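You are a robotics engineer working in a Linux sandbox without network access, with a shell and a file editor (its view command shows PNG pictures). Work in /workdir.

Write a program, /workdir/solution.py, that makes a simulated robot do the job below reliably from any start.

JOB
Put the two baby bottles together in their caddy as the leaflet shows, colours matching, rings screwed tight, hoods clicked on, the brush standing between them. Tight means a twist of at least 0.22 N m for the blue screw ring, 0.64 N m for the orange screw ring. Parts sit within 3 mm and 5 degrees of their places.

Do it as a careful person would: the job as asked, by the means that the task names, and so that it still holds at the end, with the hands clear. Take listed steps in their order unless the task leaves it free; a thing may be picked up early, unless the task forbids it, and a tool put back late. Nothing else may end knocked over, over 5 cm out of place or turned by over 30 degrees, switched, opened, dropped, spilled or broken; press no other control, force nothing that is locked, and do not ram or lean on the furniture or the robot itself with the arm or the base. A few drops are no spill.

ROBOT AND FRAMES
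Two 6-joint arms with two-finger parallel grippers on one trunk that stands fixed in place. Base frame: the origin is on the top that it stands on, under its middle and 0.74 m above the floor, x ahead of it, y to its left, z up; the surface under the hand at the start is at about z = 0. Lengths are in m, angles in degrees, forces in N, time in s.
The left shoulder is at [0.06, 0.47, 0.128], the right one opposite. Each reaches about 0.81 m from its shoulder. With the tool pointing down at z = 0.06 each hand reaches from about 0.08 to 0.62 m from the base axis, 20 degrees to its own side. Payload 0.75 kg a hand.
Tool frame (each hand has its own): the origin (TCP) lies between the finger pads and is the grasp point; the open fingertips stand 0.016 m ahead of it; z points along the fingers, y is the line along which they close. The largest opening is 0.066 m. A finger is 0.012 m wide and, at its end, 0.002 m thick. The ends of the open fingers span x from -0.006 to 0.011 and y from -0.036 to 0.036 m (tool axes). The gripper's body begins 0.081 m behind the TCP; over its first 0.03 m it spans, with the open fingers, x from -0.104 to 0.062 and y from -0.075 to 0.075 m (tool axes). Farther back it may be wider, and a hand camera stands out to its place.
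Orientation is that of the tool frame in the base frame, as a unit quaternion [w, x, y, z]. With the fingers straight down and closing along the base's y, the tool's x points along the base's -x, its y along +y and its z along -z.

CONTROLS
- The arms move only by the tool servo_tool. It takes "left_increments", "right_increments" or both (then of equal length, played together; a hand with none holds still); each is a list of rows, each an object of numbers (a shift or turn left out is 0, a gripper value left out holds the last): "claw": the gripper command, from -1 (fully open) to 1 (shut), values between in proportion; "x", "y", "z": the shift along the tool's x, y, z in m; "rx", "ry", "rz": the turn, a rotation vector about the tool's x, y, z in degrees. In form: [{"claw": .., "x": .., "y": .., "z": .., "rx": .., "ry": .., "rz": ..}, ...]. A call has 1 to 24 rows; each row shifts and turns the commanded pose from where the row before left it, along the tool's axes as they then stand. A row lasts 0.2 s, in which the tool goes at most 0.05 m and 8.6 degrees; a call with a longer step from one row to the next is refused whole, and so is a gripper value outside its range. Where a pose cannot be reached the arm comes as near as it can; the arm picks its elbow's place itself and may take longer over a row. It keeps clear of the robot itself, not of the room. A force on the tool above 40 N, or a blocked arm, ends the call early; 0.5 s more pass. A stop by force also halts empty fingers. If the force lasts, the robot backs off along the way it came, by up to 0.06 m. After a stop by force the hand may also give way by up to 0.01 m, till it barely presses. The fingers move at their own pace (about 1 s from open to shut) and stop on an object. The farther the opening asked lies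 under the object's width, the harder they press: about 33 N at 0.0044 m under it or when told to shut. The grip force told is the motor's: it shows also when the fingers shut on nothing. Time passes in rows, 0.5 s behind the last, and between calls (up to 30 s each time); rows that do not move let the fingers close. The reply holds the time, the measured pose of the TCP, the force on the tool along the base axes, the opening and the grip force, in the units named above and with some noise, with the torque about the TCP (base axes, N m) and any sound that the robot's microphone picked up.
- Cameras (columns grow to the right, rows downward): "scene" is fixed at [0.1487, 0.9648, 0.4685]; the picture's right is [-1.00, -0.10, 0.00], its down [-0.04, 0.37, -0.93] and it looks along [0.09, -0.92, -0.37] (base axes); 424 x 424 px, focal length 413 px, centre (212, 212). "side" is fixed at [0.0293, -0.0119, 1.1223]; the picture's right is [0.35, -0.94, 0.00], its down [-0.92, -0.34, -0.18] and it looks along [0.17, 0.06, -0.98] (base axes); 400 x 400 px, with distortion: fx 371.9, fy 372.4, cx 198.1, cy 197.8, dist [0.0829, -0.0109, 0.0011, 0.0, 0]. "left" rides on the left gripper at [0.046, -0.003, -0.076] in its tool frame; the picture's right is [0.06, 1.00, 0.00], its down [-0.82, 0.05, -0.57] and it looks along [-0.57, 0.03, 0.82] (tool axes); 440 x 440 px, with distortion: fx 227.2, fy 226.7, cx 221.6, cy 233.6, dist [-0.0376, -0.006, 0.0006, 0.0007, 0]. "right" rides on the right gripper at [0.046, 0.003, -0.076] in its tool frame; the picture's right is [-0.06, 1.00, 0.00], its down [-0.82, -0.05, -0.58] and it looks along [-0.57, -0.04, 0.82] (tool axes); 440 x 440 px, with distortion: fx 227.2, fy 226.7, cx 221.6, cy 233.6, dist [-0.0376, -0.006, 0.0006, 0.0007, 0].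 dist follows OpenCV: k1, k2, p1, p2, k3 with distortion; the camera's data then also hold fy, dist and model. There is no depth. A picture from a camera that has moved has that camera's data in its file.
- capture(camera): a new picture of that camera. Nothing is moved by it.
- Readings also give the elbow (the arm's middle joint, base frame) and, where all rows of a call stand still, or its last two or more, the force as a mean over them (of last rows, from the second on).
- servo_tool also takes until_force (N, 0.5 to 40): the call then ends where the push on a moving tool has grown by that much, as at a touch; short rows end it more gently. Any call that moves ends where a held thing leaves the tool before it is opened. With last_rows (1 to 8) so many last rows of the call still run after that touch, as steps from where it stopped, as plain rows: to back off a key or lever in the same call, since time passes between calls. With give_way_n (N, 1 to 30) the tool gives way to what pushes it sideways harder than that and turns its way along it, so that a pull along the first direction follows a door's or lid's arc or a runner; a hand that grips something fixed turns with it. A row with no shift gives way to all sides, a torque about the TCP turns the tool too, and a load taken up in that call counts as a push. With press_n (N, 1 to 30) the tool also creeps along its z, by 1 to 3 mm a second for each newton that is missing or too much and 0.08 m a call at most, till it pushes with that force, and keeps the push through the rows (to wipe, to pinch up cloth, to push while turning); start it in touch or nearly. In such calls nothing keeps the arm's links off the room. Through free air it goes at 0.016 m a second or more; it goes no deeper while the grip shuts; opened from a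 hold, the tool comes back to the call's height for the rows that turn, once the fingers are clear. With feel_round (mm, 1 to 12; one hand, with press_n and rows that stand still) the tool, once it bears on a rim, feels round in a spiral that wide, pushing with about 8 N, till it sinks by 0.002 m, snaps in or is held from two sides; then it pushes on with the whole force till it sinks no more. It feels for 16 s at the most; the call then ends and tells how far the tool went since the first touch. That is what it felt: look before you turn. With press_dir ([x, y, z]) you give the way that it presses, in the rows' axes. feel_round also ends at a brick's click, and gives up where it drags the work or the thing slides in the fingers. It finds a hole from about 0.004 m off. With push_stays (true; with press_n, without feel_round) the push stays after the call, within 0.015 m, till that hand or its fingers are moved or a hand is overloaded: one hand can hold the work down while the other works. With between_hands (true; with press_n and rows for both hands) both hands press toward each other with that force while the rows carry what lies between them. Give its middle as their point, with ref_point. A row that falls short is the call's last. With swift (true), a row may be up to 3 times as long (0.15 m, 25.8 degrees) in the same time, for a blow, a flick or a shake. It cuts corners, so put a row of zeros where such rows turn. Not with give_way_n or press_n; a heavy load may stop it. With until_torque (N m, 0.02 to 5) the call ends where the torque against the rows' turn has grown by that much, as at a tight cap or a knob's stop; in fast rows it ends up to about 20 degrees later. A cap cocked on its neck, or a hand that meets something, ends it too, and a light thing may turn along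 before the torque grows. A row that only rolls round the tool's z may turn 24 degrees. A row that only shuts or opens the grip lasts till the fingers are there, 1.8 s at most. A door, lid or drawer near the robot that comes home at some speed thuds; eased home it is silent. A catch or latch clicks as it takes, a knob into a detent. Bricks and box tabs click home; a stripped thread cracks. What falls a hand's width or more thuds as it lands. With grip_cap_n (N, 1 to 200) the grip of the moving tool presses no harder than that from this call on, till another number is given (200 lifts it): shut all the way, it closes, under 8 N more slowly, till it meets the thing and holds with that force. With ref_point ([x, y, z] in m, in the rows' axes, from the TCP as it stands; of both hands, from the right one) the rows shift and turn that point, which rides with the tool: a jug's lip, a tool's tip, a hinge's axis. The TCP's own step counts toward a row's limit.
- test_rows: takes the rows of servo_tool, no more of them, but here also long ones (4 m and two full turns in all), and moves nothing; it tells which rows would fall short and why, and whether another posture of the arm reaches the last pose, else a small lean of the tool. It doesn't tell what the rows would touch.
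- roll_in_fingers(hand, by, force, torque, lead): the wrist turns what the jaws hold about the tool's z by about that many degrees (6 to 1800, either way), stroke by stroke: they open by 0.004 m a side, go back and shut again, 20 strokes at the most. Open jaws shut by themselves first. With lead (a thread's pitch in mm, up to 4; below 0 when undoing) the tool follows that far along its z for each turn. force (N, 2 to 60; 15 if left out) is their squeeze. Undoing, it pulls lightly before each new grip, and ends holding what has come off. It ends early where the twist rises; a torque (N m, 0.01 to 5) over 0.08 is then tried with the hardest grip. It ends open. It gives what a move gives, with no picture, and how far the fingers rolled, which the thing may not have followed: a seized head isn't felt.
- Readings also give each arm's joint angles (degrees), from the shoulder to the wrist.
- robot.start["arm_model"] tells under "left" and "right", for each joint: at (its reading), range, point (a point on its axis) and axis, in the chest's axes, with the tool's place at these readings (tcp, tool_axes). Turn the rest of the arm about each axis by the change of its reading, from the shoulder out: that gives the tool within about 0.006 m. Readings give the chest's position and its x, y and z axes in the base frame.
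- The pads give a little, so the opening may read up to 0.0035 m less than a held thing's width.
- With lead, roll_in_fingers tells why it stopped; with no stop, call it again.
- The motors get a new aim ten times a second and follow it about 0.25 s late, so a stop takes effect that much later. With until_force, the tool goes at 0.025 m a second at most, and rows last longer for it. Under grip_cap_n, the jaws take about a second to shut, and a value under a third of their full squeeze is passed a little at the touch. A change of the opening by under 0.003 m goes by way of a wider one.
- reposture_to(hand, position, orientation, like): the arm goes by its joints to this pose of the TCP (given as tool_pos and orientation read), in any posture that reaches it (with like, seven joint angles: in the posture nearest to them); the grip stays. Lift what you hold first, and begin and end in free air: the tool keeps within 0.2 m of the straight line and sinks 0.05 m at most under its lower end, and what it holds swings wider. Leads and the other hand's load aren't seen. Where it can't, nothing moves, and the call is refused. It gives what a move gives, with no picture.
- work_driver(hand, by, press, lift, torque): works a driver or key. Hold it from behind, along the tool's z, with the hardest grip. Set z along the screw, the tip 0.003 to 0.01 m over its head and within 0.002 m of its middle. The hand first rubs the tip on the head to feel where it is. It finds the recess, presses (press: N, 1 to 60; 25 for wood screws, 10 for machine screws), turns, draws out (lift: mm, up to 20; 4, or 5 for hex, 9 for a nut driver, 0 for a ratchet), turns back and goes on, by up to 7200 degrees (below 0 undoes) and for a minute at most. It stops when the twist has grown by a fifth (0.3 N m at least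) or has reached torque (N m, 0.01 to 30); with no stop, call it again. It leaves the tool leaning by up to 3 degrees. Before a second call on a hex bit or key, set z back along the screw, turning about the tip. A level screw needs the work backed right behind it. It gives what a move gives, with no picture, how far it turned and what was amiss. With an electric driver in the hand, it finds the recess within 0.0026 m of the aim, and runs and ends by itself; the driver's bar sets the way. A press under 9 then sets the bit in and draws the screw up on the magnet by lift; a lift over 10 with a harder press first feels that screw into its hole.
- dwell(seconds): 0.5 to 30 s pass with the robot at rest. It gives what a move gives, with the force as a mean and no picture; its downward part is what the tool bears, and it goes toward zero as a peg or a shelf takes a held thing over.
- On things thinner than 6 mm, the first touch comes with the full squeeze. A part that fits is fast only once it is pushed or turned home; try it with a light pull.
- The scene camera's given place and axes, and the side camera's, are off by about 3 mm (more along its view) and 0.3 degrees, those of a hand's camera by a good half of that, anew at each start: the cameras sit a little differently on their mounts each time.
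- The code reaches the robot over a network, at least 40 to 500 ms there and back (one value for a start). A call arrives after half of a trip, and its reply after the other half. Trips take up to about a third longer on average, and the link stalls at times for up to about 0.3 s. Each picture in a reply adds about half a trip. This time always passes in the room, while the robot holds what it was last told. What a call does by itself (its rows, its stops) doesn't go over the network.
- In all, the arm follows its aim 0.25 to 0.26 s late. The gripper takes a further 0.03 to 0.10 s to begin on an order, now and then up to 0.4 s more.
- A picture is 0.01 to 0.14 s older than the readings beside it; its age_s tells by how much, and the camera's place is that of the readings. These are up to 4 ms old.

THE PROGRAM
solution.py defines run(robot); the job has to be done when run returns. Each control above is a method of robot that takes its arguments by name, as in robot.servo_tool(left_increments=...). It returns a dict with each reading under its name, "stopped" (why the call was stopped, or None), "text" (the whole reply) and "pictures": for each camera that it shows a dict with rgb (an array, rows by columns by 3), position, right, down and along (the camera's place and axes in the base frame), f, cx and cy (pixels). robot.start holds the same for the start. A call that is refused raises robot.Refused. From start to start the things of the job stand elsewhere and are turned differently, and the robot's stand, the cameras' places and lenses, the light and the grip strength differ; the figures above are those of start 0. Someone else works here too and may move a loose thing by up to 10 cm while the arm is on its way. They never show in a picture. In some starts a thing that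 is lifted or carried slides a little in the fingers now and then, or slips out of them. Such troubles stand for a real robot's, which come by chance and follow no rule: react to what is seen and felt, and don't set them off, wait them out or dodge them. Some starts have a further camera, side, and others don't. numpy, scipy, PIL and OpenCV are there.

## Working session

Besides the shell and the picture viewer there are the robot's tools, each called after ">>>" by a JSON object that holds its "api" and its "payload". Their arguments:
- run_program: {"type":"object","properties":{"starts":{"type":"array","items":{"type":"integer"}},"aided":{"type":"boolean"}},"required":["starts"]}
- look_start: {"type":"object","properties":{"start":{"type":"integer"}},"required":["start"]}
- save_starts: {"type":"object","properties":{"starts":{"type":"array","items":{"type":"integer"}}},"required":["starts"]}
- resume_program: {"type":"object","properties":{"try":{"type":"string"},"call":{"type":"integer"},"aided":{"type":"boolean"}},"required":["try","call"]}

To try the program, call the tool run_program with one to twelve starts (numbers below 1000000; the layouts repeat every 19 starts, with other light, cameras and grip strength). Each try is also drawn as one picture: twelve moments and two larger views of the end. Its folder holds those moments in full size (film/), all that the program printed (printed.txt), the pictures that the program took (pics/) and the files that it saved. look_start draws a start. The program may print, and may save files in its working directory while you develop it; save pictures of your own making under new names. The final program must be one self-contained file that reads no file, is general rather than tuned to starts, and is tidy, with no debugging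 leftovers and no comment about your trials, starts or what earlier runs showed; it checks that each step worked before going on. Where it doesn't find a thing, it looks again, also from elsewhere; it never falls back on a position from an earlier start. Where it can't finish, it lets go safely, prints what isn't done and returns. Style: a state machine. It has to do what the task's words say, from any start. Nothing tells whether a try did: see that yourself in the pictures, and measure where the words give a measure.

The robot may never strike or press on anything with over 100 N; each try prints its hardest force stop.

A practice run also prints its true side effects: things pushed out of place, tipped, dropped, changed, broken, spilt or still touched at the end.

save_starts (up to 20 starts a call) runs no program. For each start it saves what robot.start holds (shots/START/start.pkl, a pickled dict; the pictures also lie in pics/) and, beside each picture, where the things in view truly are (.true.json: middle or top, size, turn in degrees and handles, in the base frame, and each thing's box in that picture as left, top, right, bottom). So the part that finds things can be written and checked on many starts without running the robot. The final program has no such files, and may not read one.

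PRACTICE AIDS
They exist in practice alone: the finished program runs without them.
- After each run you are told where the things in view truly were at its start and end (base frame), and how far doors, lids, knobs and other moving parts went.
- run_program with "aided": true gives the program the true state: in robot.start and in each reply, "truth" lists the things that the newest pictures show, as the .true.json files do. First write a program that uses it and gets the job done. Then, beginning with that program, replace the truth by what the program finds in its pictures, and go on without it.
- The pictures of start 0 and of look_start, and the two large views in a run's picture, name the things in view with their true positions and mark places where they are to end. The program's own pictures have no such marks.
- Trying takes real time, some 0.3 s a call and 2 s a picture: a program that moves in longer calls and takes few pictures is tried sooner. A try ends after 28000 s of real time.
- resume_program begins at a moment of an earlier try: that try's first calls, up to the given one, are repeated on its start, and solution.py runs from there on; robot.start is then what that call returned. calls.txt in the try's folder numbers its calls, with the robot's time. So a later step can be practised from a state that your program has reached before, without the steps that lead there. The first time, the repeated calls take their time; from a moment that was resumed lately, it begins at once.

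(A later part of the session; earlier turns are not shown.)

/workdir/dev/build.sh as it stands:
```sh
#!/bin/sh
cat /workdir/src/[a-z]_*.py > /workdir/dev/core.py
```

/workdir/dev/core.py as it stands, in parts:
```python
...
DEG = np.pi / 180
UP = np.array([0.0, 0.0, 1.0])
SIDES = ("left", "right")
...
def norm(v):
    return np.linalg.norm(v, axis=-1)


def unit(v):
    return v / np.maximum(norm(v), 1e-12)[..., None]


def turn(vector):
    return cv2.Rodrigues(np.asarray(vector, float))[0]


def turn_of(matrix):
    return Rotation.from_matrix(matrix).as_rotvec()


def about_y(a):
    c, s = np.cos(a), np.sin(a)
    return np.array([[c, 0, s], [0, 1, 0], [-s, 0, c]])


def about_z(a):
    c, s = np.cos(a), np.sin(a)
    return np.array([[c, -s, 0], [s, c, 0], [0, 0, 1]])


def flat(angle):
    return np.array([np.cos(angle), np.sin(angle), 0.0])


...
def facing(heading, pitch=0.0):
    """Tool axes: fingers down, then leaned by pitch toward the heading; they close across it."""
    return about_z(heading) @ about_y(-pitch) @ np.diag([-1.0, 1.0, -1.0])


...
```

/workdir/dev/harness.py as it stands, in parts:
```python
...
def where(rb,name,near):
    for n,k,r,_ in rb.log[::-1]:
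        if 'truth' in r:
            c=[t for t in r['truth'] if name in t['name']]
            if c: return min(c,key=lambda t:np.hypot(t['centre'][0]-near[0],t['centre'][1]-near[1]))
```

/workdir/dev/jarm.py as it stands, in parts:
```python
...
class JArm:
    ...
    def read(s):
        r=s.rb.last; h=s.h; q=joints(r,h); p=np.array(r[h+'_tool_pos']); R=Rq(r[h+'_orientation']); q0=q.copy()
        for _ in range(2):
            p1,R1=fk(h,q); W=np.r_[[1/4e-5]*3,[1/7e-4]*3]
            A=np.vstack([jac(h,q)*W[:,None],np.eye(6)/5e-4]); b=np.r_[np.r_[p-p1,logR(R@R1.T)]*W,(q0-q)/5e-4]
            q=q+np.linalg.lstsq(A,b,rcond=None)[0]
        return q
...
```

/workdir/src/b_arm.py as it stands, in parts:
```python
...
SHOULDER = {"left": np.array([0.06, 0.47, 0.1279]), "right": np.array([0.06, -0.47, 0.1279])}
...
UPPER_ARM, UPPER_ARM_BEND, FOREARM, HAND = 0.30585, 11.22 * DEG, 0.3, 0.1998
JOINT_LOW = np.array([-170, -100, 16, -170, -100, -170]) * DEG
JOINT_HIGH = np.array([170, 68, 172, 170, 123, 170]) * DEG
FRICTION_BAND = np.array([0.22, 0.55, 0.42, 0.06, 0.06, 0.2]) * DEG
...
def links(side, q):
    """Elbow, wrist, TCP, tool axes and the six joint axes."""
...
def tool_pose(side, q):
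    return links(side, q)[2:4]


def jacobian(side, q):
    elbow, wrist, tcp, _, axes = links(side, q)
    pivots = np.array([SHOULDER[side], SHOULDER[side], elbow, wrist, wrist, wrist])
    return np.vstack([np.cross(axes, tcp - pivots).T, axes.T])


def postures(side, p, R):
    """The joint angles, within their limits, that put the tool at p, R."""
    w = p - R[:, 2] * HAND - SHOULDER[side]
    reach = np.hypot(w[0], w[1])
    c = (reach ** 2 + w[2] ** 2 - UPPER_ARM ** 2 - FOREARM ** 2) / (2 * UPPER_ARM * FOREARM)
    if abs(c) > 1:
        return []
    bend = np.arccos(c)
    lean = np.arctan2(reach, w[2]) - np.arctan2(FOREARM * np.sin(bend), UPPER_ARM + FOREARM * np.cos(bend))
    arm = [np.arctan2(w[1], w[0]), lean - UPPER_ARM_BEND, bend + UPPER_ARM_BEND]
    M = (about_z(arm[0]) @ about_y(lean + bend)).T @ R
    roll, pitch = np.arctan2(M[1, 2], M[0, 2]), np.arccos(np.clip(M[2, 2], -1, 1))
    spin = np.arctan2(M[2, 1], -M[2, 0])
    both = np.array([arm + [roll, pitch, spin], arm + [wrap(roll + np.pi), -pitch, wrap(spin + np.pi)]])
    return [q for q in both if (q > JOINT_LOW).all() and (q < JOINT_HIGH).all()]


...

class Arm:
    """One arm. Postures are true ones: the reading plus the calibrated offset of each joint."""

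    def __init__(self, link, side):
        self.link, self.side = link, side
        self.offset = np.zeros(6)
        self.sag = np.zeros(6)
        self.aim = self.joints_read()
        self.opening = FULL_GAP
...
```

```bash
cd /workdir/src; sed -i 's/JOINT_LOW = np.array(\[-170, -100, 16, -170, -100, -170\])/JOINT_LOW = np.array([-170, -100, 18, -168, 12, -168])/; s/JOINT_HIGH = np.array(\[170, 68, 172, 170, 123, 170\])/JOINT_HIGH = np.array([170, 68, 170, 168, 122, 168])/' b_arm.py
python - <<'EOF'
s=open('b_arm.py').read()
a=s.index('def postures'); b=s.index('class Arm:')
s=s[:a]+'''def posture(side, p, R):
    """The joint angles that put the tool at p, R with the wrist bent forward, or None."""
    w = p - R[:, 2] * HAND - SHOULDER[side]
    reach = np.hypot(w[0], w[1])
    c = (reach ** 2 + w[2] ** 2 - UPPER_ARM ** 2 - FOREARM ** 2) / (2 * UPPER_ARM * FOREARM)
    if abs(c) > 1:
        return None
    bend, waist = np.arccos(c), np.arctan2(w[1], w[0])
    lean = np.arctan2(reach, w[2]) - np.arctan2(FOREARM * np.sin(bend), UPPER_ARM + FOREARM * np.cos(bend))
    M = (about_z(waist) @ about_y(lean + bend)).T @ R
    return np.array([waist, lean - UPPER_ARM_BEND, bend + UPPER_ARM_BEND, np.arctan2(M[1, 2], M[0, 2]),
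                     np.arccos(np.clip(M[2, 2], -1, 1)), np.arctan2(M[2, 1], -M[2, 0])])


def within_limits(q, spare=0.0):
    return q is not None and (q > JOINT_LOW + spare).all() and (q < JOINT_HIGH - spare).all()


def straight_path(side, q, p, R, step=0.02, spare=-4 * DEG):
    """Postures along the straight way from q to the pose p, R, or None where it breaks off."""
    p0, R0 = tool_pose(side, q)
    swing = turn_of(R0.T @ R)
    count = max(1, int(np.ceil(max(norm(p - p0) / step, norm(swing) / (6 * DEG)))))
    path = []
    for t in np.arange(1, count + 1) / count:
        following = posture(side, p0 + (p - p0) * t, R0 @ turn(swing * t))
        if not within_limits(following, spare) or np.abs(following - q).max() > 30 * DEG:
            return None
        q = following
        path.append(q)
    return path


'''+s[b:]
open('b_arm.py','w').write(s)
EOF
cat > c_shapes.py <<'EOF'
# -------------------------------------------------------------------------------------- shapes


class Lathe:
    """A round shape from its profile: (radius, height) in mm, from the foot upward.

    Each of the pieces names the first and last profile point of a convex part of the solid.
    """

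    def __init__(self, profile, pieces, lying=None, height=None):
        self.profile = np.array(profile, float) / 1000
        self.height = self.profile[-1, 1] if height is None else height
        self.radius = self.profile[:, 0].max()
        self.lying = lying
        self.pieces = [self.bounding_planes(self.profile[a:b + 1]) for a, b in pieces]
        if height is not None:
            self.pieces.append(self.bounding_planes(np.array([[0.009, self.profile[-1, 1]], [0.009, height]])))
        closed = np.vstack([[0, self.profile[0, 1]], self.profile, [0, self.profile[-1, 1]]])
        steps = np.diff(closed, axis=0)
        self.slopes = np.arctan2(-steps[:, 0], steps[:, 1])

    @staticmethod
    def bounding_planes(profile):
        slopes = {0.0} | {round(float(np.arctan2(a[0] - b[0], b[1] - a[1])), 1)
                          for a, b in zip(profile, profile[1:]) if b[1] - a[1] > 0.004}
        planes = [[0, 0, 1, profile[:, 1].max()], [0, 0, -1, -profile[:, 1].min()]]
        for slope in slopes:
            c, s = np.cos(slope), np.sin(slope)
            planes += [[c * np.cos(a), c * np.sin(a), s, (profile @ [c, s]).max()] for a in np.arange(12) * np.pi / 6]
        return np.array(planes)

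    def outline(self, eye, spacing):
        """Points and normals where rays from the eye graze the shape, all in its own frame."""
        distance, bearing = max(np.hypot(eye[0], eye[1]), 1e-6), np.arctan2(eye[1], eye[0])
        found = []
        for a, b, slope in zip(self.profile, self.profile[1:], self.slopes[1:]):
            count = int(round(norm(b - a) / spacing))
            if count and np.cos(slope) > 1e-3:
                c = (a[0] + np.tan(slope) * (a[1] - eye[2])) / distance
                if abs(c) < 1:
                    along = a + np.outer((np.arange(count) + 0.5) / count, b - a)
                    found += [np.c_[along, np.full(count, sign * np.arccos(c)), np.full(count, slope)] for sign in (1, -1)]
        for (r, h), below, above in zip(self.profile, self.slopes, self.slopes[1:]):
            count = int(2 * np.pi * r / spacing)
            if above > below and count:
                around = (np.arange(count) + 0.5) * 2 * np.pi / count
                slope = np.arctan((distance * np.cos(around) - r) / (h - eye[2] + 1e-9))
                found.append(np.c_[np.tile([r, h], (count, 1)), around, slope][(slope > below) & (slope < above)])
        r, h, around, slope = np.vstack(found).T
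        c, s = np.cos(around + bearing), np.sin(around + bearing)
        return np.c_[r * c, r * s, h], np.c_[np.cos(slope) * c, np.cos(slope) * s, np.sin(slope)]

    def radius_at(self, height):
        return float(np.interp(height, self.profile[:, 1] + 1e-9 * np.arange(len(self.profile)), self.profile[:, 0]))

    def balls(self):
        """Balls that roughly fill the shape, as rows of x, y, z, radius."""
        balls = []
        for h in np.linspace(0.004, self.height - 0.004, int(self.height / 0.014) + 2):
            r = max(self.radius_at(h - 0.004), self.radius_at(h + 0.004), 0.006)
            balls += [[0, 0, h, r]] if r < 0.01 else [[*((r - 0.007) * flat(a))[:2], h, 0.007] for a in np.arange(8) * np.pi / 4]
        return np.array(balls)


class Block:
    """A convex prism: a section in y and z (mm, anticlockwise), drawn out along x."""

    def __init__(self, length, section):
        section, half = np.array(section, float) / 1000, length / 2000
        self.height, self.radius = section[:, 1].max(), half
        steps = unit(np.roll(section, -1, 0) - section)
        sides = np.c_[np.zeros(len(section)), steps[:, 1], -steps[:, 0]]
        ends = np.array([[1.0, 0, 0], [-1.0, 0, 0]])
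        self.pieces = [np.c_[np.vstack([sides, ends]), np.r_[np.sum(sides[:, 1:] * section, 1), half, half]]]
        self.edges = []
        for i, (a, b) in enumerate(zip(section, np.roll(section, -1, 0))):
            self.edges.append((np.r_[-half, a], np.r_[half, a], sides[i - 1], sides[i]))
            self.edges += [(np.r_[end[0] * half, a], np.r_[end[0] * half, b], sides[i], end) for end in ends]

    def outline(self, eye, spacing):
        points, normals = [], []
        for a, b, one, other in self.edges:
            if (one @ (eye - a)) * (other @ (eye - a)) < 0:
                count = max(2, int(norm(b - a) / spacing / 2))
                normal = unit(np.cross(b - a, eye - a))
                points.append(a + np.outer((np.arange(count) + 0.5) / count, b - a))
                normals.append(np.tile(normal * np.sign(normal @ (one + other)), (count, 1)))
        return np.vstack(points), np.vstack(normals)


SHAPES = {
    "bottle": Lathe([(27, 0), (27, 93), (21, 102), (21, 118)], [(0, 2), (2, 3)], lying=(0, 1)),
    "tube": Lathe([(3.8, 0), (3.8, 62), (21, 62), (21, 71), (11.5, 71), (11.5, 75)], [(0, 1), (2, 3), (4, 5)], lying=(0, 2)),
    "teat": Lathe([(21, 0), (21, 3), (16.5, 3), (16.5, 15), (14.3, 21.5), (6.5, 28), (5.5, 32), (6.3, 38), (4, 44)],
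                  [(0, 1), (2, 5), (5, 8)], lying=(1, 7)),
    "ring": Lathe([(27.7, 0), (27.7, 19.5), (25.3, 19.5), (25.3, 28)], [(0, 1), (2, 3)], lying=(0, 1)),
    "hood": Lathe([(28, 0), (28, 18), (24, 37), (16, 50)], [(0, 3)], lying=(1, 2)),
    "brush": Lathe([(7.6, 0), (7.6, 109), (2, 115)], [(0, 2)], lying=(0, 1), height=0.152),
    "caddy": Block(220, [(-42, 0), (42, 0), (42, 30), (-42, 30)]),
    "stand": Block(150, [(-28, 0), (28, 0), (28, 70), (-28, 70)]),
    "leaflet": Block(420, [(-96, 0), (96, 0), (62, 265)]),
    "trunk": Lathe([(50, 0), (50, 40), (36, 60), (36, 120)], [(0, 2), (2, 3)]),
    "pole": Lathe([(26, 0), (26, 700)], [(0, 1)]),
    "arm base": Lathe([(105, 0), (105, 22), (68, 22), (68, 190)], [(0, 1), (2, 3)]),
}


class Thing:
    """Something on the table, with the place of its foot and its axes once it is found."""

    def __init__(self, kind, colour=None, foot=None, axes=None):
        self.kind, self.colour, self.shape = kind, colour, SHAPES[kind]
        self.foot, self.axes = foot, np.eye(3) if axes is None else axes

    def __str__(self):
        return f"{self.colour} {self.kind}"

    @property
    def axis(self):
        return self.axes[:, 2]

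    @property
    def middle(self):
        return self.foot + self.axis * self.shape.height / 2

    def at(self, foot, axes=None):
        return Thing(self.kind, self.colour, foot, self.axes if axes is None else axes)


class Solids:
    """The convex pieces of some things, for distances and lines of sight."""

    def __init__(self, things):
        pieces = [(piece[:, :3] @ t.axes.T, piece[:, 3], t.foot) for t in things for piece in t.shape.pieces]
        self.normals = np.vstack([normals for normals, _, _ in pieces]).astype(np.float32)
        self.offsets = np.concatenate([offsets + normals @ foot for normals, offsets, foot in pieces]).astype(np.float32)
        self.starts = np.cumsum([0] + [len(offsets) for _, offsets, _ in pieces[:-1]])

    def heights(self, points):
        return self.normals @ points.T.astype(np.float32) - self.offsets[:, None]

    def distance(self, points):
        return np.maximum.reduceat(self.heights(points), self.starts).min(0)

    def hide(self, eye, points, margin=0.0):
        """Which of the points cannot be seen from the eye."""
        near, far = self.heights(eye[None]) - margin, self.heights(points) - margin
        crossing = near / np.where(np.abs(near - far) < 1e-9, 1e-9, near - far)
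        entry = np.where(near > 0, np.where(far > 0, 2.0, crossing), 0.0)
        leave = np.where((near <= 0) & (far > 0), crossing, 1.0)
        return (np.maximum.reduceat(entry, self.starts) < np.minimum.reduceat(leave, self.starts)).any(0)


FIXTURES = [Thing("trunk", foot=np.zeros(3)), Thing("pole", foot=np.array([0.0, 0.0, 0.08]), axes=about_y(-18 * DEG)),
            *(Thing("arm base", foot=SHOULDER[side] * [1, 1, 0]) for side in SIDES)]

FINGER_BALLS = np.array([(x, y, z, r) for xs, y, z, r in (
    ((-2, 2.5, 7), 2, 13.5, 2.5), ((-2, 7), 4, 6, 4), ((-3, 7), 6.5, -3, 6.5), ((-6, 9), 11, -14, 10),
    ((-11, 11), 13, -28, 12), ((-16, 16), 15, -45, 13), ((-10, 10), 17, -60, 14)) for x in xs]) / 1000
BRACKET_BALLS = np.array([(-58, 0, -120, 22)] + [(x, y, z, 20) for x, z in ((-82, -114), (-102, -108)) for y in (-10, 10)]) / 1000
PALM_BALLS = np.array([(x, y, -83, 18) for x in (-9, 6) for y in range(-63, 64, 21)] + [
    (-14, 0, -112, 36), (49, 0, -79, 14), (30, 0, -82, 10), (0, 0, -145, 30), (0, 0, -175, 32), (0, 0, -200, 36)]) / 1000


def hand_balls(gap):
    """Balls that cover a hand, in its tool frame: first the bracket, last the fingers."""
    finger = FINGER_BALLS + [0, gap / 2, 0, 0]
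    return np.vstack([BRACKET_BALLS, PALM_BALLS, finger, finger * [1, -1, 1, 1]])


def placed(balls, p, R):
    return np.c_[balls[:, :3] @ R.T + p, balls[:, 3]]


def arm_balls(side, q, hand):
    """Balls that cover an arm in the base frame: first the forearm, then those of the hand."""
    elbow, wrist, p, R, _ = links(side, q)
    forearm = np.c_[elbow + np.outer(np.linspace(0, 0.88, 8), wrist - elbow), np.linspace(0.05, 0.032, 8)]
    return np.vstack([forearm, placed(hand, p, R)])


def ball_gaps(a, b):
    return norm(a[..., :, None, :3] - b[..., None, :, :3]) - a[..., :, None, 3] - b[..., None, :, 3]


EOF
/workdir/dev/build.sh; cd ../dev; cat > t11.py <<'EOF'
from core import *
import pickle
np.set_printoptions(suppress=True,linewidth=200,precision=2)
rng=np.random.default_rng(0)
Rm=turn(np.radians([-28.102,-26.452,83.623])); tm=np.array([.0459,-.0027,-.076])
obst=Solids(FIXTURES+[Thing('leaflet',foot=np.array([.47,y,0]),axes=about_z(-np.pi/2)) for y in(-.2,.2)])
hb=hand_balls(.066)
def proj(q,x,P):
    p,R=tool_pose('left',q+x[:6]); Rc=R@turn(x[6:9])@Rm; t=p+R@(tm+x[9:12]); c=(P-t)@Rc
    return 227*c[:,:2]/np.maximum(c[:,2:],1e-3)+[221.6,233.6],c[:,2],t
def seen(q,P):
    uv,z,t=proj(q,np.zeros(12),P); b=arm_balls('left',q,hb)[-30:]; d=unit(P-t); s=(b[:,:3]-t)@d.T
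    hid=(np.sqrt(np.maximum(norm(b[:,:3]-t)[:,None]**2-s**2,0))<b[:,3:]+.002).any(0)
    return (z>.05)&(uv>5).all(1)&(uv<435).all(1)&~hid,z,t
cads=[np.array([[cx+dx,cy+dy,.03] for dx in(-.04,0,.04) for dy in np.linspace(-.11,.11,7)]) for cx,cy in((.18,-.1),(.3,-.11),(.3,.03),(.18,.05),(.25,.1))]
G=np.array([[x,y,.02] for x in np.arange(-.02,.53,.05) for y in np.arange(-.5,.51,.05) if np.hypot(x,y)>.07 and np.hypot(x-.06,abs(y)-.47)>.14])
Gm=G*[1,-1,1]
C=[]
while len(C)<2500:
    v=(rng.integers(8,43),rng.integers(-8,43),rng.integers(23,38),rng.integers(-18,18)*10,rng.integers(-2,10)*5,rng.integers(-5,6)*5)
    R=facing(v[3]*DEG,v[4]*DEG)@turn([v[5]*DEG,0,0]); q=posture('left',np.array(v[:3])/100,R)
    if not within_limits(q,5*DEG) or q[4]<25*DEG or abs(q[5])>140*DEG or abs(q[3])>100*DEG or q[2]<28*DEG: continue
    b=arm_balls('left',q,hb)
    if (b[:,2]-b[:,3]).min()<.205 or (obst.distance(b[:,:3])-b[:,3]).min()<.03 or ball_gaps(b[:8],b[8:27]).min()<.015: continue
    I=[]
    for P in cads:
        s,z,t=seen(q,P); Q=P[s]; H=np.zeros((15,15))
        if s.mean()>.6:
            u0=proj(q,np.zeros(12),Q)[0].ravel(); J=[(proj(q,e*1e-5,Q)[0].ravel()-u0)/1e-5 for e in np.eye(12)]
            c=P.mean(0); J+=[(proj(q,np.zeros(12),Q+1e-5*d)[0].ravel()-u0)/1e-5 for d in(np.array([1,0,0]),np.array([0,1,0]),np.cross(UP,Q-c))]
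            J=np.array(J).T; S=np.eye(len(u0))*.2**2+J[:,:6]@J[:,:6].T*(.04*DEG)**2; H=J.T@np.linalg.solve(S,J)
        I.append(H)
    cov=[]
    for g in(G,Gm):
        s,z,t=seen(q,g); el=(t[2]-.02)/norm(g-t); cov.append(s*np.clip(.4/norm(g-t),0,1.2)**2*(el>.5))
    C.append((v,q,np.array(I),cov[0]+cov[1]))
W=[posture('left',np.array(p),facing(h*DEG,t*DEG)) for p,h,t in(((.3,.05,.14),-60,0),((.25,-.05,.16),-60,15),((.2,.1,.15),20,0),((.2,.1,.15),-150,0),((.28,-.06,.07),-35,90),((.25,.05,.07),-100,90),((.4,.2,.05),-40,0))]
JW=[jacobian('left',q)[:3] for q in W]
P0=np.diag(1/np.r_[np.array([.6,.4,.4,2.5,1,2.5])*DEG,[.25*DEG]*3,[.0015]*3,.002,.002,.3*DEG]**2)
def cost(S,show=False):
    I=sum(c[2] for c in S); e=[]
    for H in I:
        V=np.linalg.inv(H+P0); e.append([np.sqrt(np.trace(np.c_[J,np.zeros((3,6)),-np.eye(3)[:,:2],np.zeros(3)]@V@np.c_[J,np.zeros((3,6)),-np.eye(3)[:,:2],np.zeros(3)].T)) for J in JW])
    cv=sum(c[3] for c in S)
    if show: print(np.array(e)*1000,'cov',np.percentile(cv,[0,5,25,50]))
    return np.mean(e)*1000+2*np.mean(np.maximum(3-cv,0)**2)
S=[]
for n in range(8): S.append(min(C,key=lambda c:cost(S+[c])))
for it in range(2):
    for i in range(8): S[i]=min(C,key=lambda c:cost(S[:i]+S[i+1:]+[c]))
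cost(S,True)
import itertools
home=np.radians([-35,-20,90,0,100,0])
best=min(itertools.permutations(range(8)),key=lambda o:sum(np.abs(a-b).max() for a,b in zip([home]+[S[i][1] for i in o],[S[i][1] for i in o]+[home])))
for i in best: print(tuple(map(int,S[i][0])),np.degrees(S[i][1]).round())
EOF
export OMP_NUM_THREADS=1 OPENBLAS_NUM_THREADS=1; time python t11.py
```

```text
[[0.73 0.6  0.72 0.72 0.76 0.77 1.14]
 [0.66 0.6  0.77 0.77 0.71 0.75 0.99]
 [0.48 0.61 0.58 0.58 0.72 0.6  0.76]
 [0.64 0.69 0.5  0.5  0.86 0.66 1.  ]
 [0.54 0.74 0.49 0.49 0.86 0.6  0.76]] cov [2.52 2.78 3.29 4.59]
(29, 34, 24, -40, 45, 20) [  3. -35. 132. -48.  71.  62.]
(26, 33, 26, -140, 45, -10) [ -5. -14. 110. -40. 107. 127.]
(38, 41, 25, -90, 0, 10) [-10.   0.  86.  -2. 103.  80.]
(31, 5, 30, -150, -10, -5) [-63.  32.  29.  11. 114.  92.]
(13, 41, 28, -100, -10, -20) [-92. -52. 121.  24. 116.  19.]
(11, 9, 25, -100, -5, -25) [-95.   4.  84.  25.  94.   7.]
(14, 1, 29, 50, -5, 5) [ -80.   20.   50.   -1.  102. -130.]
(12, 28, 32, 20, -5, 20) [-67. -40. 108.  -6.  92. -89.]
real	3m43.413s
user	3m41.361s
sys	0m0.328s
```

```bash
cd /workdir; ls; ls dev src; wc -l src/*; cat src/a_head.py src/b_arm.py
```

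```text
dev
pics
runs
shots
solution.py
src
start0
v
dev:
__pycache__
build.sh
core.py
harness.py
jarm.py
kin.py
mont.py
plot.py
t1.py
t10.py
t11.py
t2.py
t3.py
t4.py
t5.py
t6.py
t7.py
t8.py
t9.py
vis.py
xh.py

src:
a_head.py
b_arm.py
c_shapes.py
   73 src/a_head.py
  227 src/b_arm.py
  185 src/c_shapes.py
  485 total
"""Assembles two baby bottles in their caddy: bottles, vent tubes, teats, rings, hoods, brush.

The hand cameras find the caddy, which also calibrates both arms, and then the parts. A state
machine fetches one part after the other, checks the grip, places the part and checks its seat.
Lengths are in metres and angles in radians unless a name says otherwise.
"""
import itertools

import cv2
import numpy as np
from scipy.optimize import least_squares
from scipy.spatial.transform import Rotation

DEG = np.pi / 180
UP = np.array([0.0, 0.0, 1.0])
SIDES = ("left", "right")


class Trouble(Exception):
    """A step did not work; the state machine decides what follows."""


def norm(v):
    return np.linalg.norm(v, axis=-1)


def unit(v):
    return v / np.maximum(norm(v), 1e-12)[..., None]


def turn(vector):
    return cv2.Rodrigues(np.asarray(vector, float))[0]


def turn_of(matrix):
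    return Rotation.from_matrix(matrix).as_rotvec()


def about_y(a):
    c, s = np.cos(a), np.sin(a)
    return np.array([[c, 0, s], [0, 1, 0], [-s, 0, c]])


def about_z(a):
    c, s = np.cos(a), np.sin(a)
    return np.array([[c, -s, 0], [s, c, 0], [0, 0, 1]])


def flat(angle):
    return np.array([np.cos(angle), np.sin(angle), 0.0])


def wrap(angle):
    return (angle + np.pi) % (2 * np.pi) - np.pi


def angle_between(a, b):
    return float(np.arccos(np.clip(a @ b, -1, 1)))


def aligning(a, b):
    """The smallest turn that takes direction a to direction b."""
    axis = np.cross(a, b)
    if norm(axis) < 1e-9:
        return np.eye(3) if a @ b > 0 else turn(np.pi * unit(np.cross(a, [0.6, 0.8, 0.1])))
    return turn(unit(axis) * angle_between(a, b))


def facing(heading, pitch=0.0):
    """Tool axes: fingers down, then leaned by pitch toward the heading; they close across it."""
    return about_z(heading) @ about_y(-pitch) @ np.diag([-1.0, 1.0, -1.0])


# ---------------------------------------------------------------------------------------- arms

SHOULDER = {"left": np.array([0.06, 0.47, 0.1279]), "right": np.array([0.06, -0.47, 0.1279])}
JOINT_SIGN = {"left": np.array([-1.0, 1, 1, -1, 1, -1]), "right": np.ones(6)}
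UPPER_ARM, UPPER_ARM_BEND, FOREARM, HAND = 0.30585, 11.22 * DEG, 0.3, 0.1998
JOINT_LOW = np.array([-170, -100, 18, -168, 12, -168]) * DEG
JOINT_HIGH = np.array([170, 68, 170, 168, 122, 168]) * DEG
FRICTION_BAND = np.array([0.22, 0.55, 0.42, 0.06, 0.06, 0.2]) * DEG
JOINT_STIFFNESS = np.array([43.0, 265, 227, 78, 37, 10.4])
AIM_SCATTER = 0.14 * DEG
FULL_GAP = 0.066


def links(side, q):
    """Elbow, wrist, TCP, tool axes and the six joint axes."""
    waist = about_z(q[0])
    elbow = SHOULDER[side] + waist @ about_y(q[1] + UPPER_ARM_BEND)[:, 2] * UPPER_ARM
    fore = waist @ about_y(q[1] + q[2])
    wrist = elbow + fore[:, 2] * FOREARM
    hand = fore @ about_z(q[3]) @ about_y(q[4])
    axes = np.array([UP, waist[:, 1], waist[:, 1], fore[:, 2], hand[:, 1], hand[:, 2]])
    return elbow, wrist, wrist + hand[:, 2] * HAND, hand @ about_z(q[5]), axes


def tool_pose(side, q):
    return links(side, q)[2:4]


def jacobian(side, q):
    elbow, wrist, tcp, _, axes = links(side, q)
    pivots = np.array([SHOULDER[side], SHOULDER[side], elbow, wrist, wrist, wrist])
    return np.vstack([np.cross(axes, tcp - pivots).T, axes.T])


def posture(side, p, R):
    """The joint angles that put the tool at p, R with the wrist bent forward, or None."""
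    w = p - R[:, 2] * HAND - SHOULDER[side]
    reach = np.hypot(w[0], w[1])
    c = (reach ** 2 + w[2] ** 2 - UPPER_ARM ** 2 - FOREARM ** 2) / (2 * UPPER_ARM * FOREARM)
    if abs(c) > 1:
        return None
    bend, waist = np.arccos(c), np.arctan2(w[1], w[0])
    lean = np.arctan2(reach, w[2]) - np.arctan2(FOREARM * np.sin(bend), UPPER_ARM + FOREARM * np.cos(bend))
    M = (about_z(waist) @ about_y(lean + bend)).T @ R
    return np.array([waist, lean - UPPER_ARM_BEND, bend + UPPER_ARM_BEND, np.arctan2(M[1, 2], M[0, 2]),
                     np.arccos(np.clip(M[2, 2], -1, 1)), np.arctan2(M[2, 1], -M[2, 0])])


def within_limits(q, spare=0.0):
    return q is not None and (q > JOINT_LOW + spare).all() and (q < JOINT_HIGH - spare).all()


def straight_path(side, q, p, R, step=0.02, spare=-4 * DEG):
    """Postures along the straight way from q to the pose p, R, or None where it breaks off."""
    p0, R0 = tool_pose(side, q)
    swing = turn_of(R0.T @ R)
    count = max(1, int(np.ceil(max(norm(p - p0) / step, norm(swing) / (6 * DEG)))))
    path = []
    for t in np.arange(1, count + 1) / count:
        following = posture(side, p0 + (p - p0) * t, R0 @ turn(swing * t))
        if not within_limits(following, spare) or np.abs(following - q).max() > 30 * DEG:
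            return None
        q = following
        path.append(q)
    return path


class Arm:
    """One arm. Postures are true ones: the reading plus the calibrated offset of each joint."""

    def __init__(self, link, side):
        self.link, self.side = link, side
        self.offset = np.zeros(6)
        self.sag = np.zeros(6)
        self.aim = self.joints_read()
        self.opening = FULL_GAP

    def reading(self, name):
        return self.link.state[f"{self.side}_{name}"]

    def joints_read(self):
        """The joint readings, refined by the finer reading of the tool's pose."""
        coarse = np.array(self.reading("joint angles"))[[0, 1, 3, 4, 5, 6]] * DEG * JOINT_SIGN[self.side]
        R = Rotation.from_quat(np.roll(self.reading("orientation"), -1)).as_matrix()
        p0, R0 = tool_pose(self.side, coarse)
        weight = np.repeat([12.0, 0.7], 3)
        A = np.vstack([jacobian(self.side, coarse) * weight[:, None], np.eye(6)])
        b = np.r_[np.r_[self.reading("tool_pos") - p0, turn_of(R @ R0.T)] * weight, np.zeros(6)]
        return coarse + np.linalg.lstsq(A, b, rcond=None)[0]

    @property
    def q(self):
        return self.joints_read() + self.offset

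    @property
    def pose(self):
        return tool_pose(self.side, self.q)

    @property
    def gap(self):
        return self.reading("finger_gap")

    @property
    def force(self):
        return np.array(self.link.state.get(f"{self.side}_mean force", self.reading("ft_force")))

    def rows_to(self, aims, step):
        """Rows that take the commanded posture through the aims, none of them too long."""
        rows = []
        for aim in aims:
            start, count = self.aim, 1
            while True:
                poses = [tool_pose(self.side, start + (aim - start) * i / count) for i in range(count + 1)]
                part = np.array([np.r_[A.T @ (b - a), turn_of(A.T @ B) / DEG] for (a, A), (b, B) in zip(poses, poses[1:])])
                excess = max(norm(part[:, :3]).max() / step, norm(part[:, 3:]).max() / 8.4)
                if excess <= 1:
                    break
                count = max(count + 1, int(count * excess))
            rows += [dict(zip(("x", "y", "z", "rx", "ry", "rz"), map(float, row))) for row in part]
            self.aim = aim
        return rows

    def send(self, rows, **options):
        """Plays the rows and returns why they stopped early, or None."""
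        for i in range(0, len(rows), 24):
            stopped = self.link.servo(self.side, rows[i:i + 24], **options)
            if stopped:
                return stopped
        return None

    def follow(self, path, step=0.035, rest=2, **options):
        """Moves through the postures, leading each joint that moves by its friction band."""
        q, lead, aims = self.q, np.zeros(6), []
        start = q
        for following in path:
            moved = np.abs(following - q) > 0.04 * DEG
            lead = np.where(moved, np.sign(following - q), lead)
            q = np.where(moved, following, q)
            aims.append(following - self.offset + self.sag + lead * FRICTION_BAND)
        stopped = self.send(self.rows_to(aims, step) + [{}] * rest, **options)
        if not stopped and rest >= 2:
            surprise = np.clip(path[-1] - self.q, -0.8 * DEG, 0.8 * DEG)
            self.sag += surprise * np.abs(lead) * np.where(np.abs(path[-1] - start) > 3 * DEG, 0.7, 0.35)
        return stopped

    def slide(self, p, R=None, step=0.02, **options):
        """Moves the tool along a straight line."""
        path = straight_path(self.side, self.q, p, self.pose[1] if R is None else R, step)
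        if path is None:
            raise Trouble(f"the {self.side} arm cannot follow a straight line here")
        return self.follow(path, step=step + 0.015, **options)

    def settle(self, p, R, across=0.0007, along=0.0015, point=np.zeros(3), tries=6):
        """Trims the pose until a point of the tool is where it would be with the tool at p, R.

        The big joints move only where the wrist cannot do it, since each move of theirs scatters.
        """
        weight = 1 / np.array([across, across, along, 1.2 * DEG, 1.2 * DEG, 1.5 * DEG])
        for _ in range(tries):
            q = self.q
            p0, R0 = tool_pose(self.side, q)
            error = np.r_[p + R @ point - p0 - R0 @ point, turn_of(R @ R0.T)] * weight
            if max(norm(error[:2]), abs(error[2]), norm(error[3:])) < 1:
                return True
            J = jacobian(self.side, q)
            J[:3] += np.cross(J[3:].T, R0 @ point).T
            J *= weight[:, None]
            choices = []
            for big in itertools.product((False, True), repeat=3):
                free = np.array(big + (True,) * 3)
                A = np.vstack([J[:, free], np.eye(free.sum()) / (10 * DEG)])
                change = np.zeros(6)
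                change[free] = np.linalg.lstsq(A, np.r_[error, np.zeros(free.sum())], rcond=None)[0]
                cost = np.sum((error - J @ change) ** 2) + 0.15 * np.sum((J[:, free] * AIM_SCATTER) ** 2)
                choices.append((cost, change))
            if self.follow([q + min(choices, key=lambda c: c[0])[1]]):
                break
        return False

    def push(self, force, q=None, **options):
        """Presses straight down from a posture, leading each joint by what it will give way."""
        q = self.q if q is None else q
        torque = -force * jacobian(self.side, q)[2]
        lead = torque / JOINT_STIFFNESS + np.clip(torque, -1, 1) * FRICTION_BAND
        return self.send(self.rows_to([q - self.offset + self.sag + lead], 0.006) + [{}] * 2, **options)

    def relax(self):
        """Commands the posture that the arm has, so that it stops pushing."""
        self.follow([self.q], rest=1)

    def set_gap(self, gap, force=200):
        self.opening = gap
        return self.send([{"claw": float(np.clip(1 - 2 * gap / FULL_GAP, -1, 1))}], grip_cap_n=force)

    def reposture(self, q):
        """Goes by the joints to a posture, which also makes the commanded pose known exactly."""
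        aim = q - self.offset
        p, R = tool_pose(self.side, aim)
        self.link.call("reposture_to", hand=self.side, position=p.tolist(),
                       orientation=np.roll(Rotation.from_matrix(R).as_quat(), 1).tolist(),
                       like=np.insert(aim * JOINT_SIGN[self.side] / DEG, 2, 0).tolist())
        self.aim = aim


class Link:
    """The connection to the robot, with its latest readings."""

    def __init__(self, robot):
        self.robot, self.state = robot, robot.start
        self.arms = {side: Arm(self, side) for side in SIDES}

    def call(self, name, **arguments):
        try:
            reply = getattr(self.robot, name)(**arguments)
        except self.robot.Refused as refusal:
            raise Trouble(f"the robot refused {name}: {refusal}") from refusal
        if "left_tool_pos" in reply:
            self.state = reply
        return reply

    def servo(self, side, rows, **options):
        reply = self.call("servo_tool", **{f"{side}_increments": rows}, **options)
        if "commanded pose is now the measured" in reply["text"]:
            self.arms[side].aim = self.arms[side].joints_read()
        return reply["stopped"]
```

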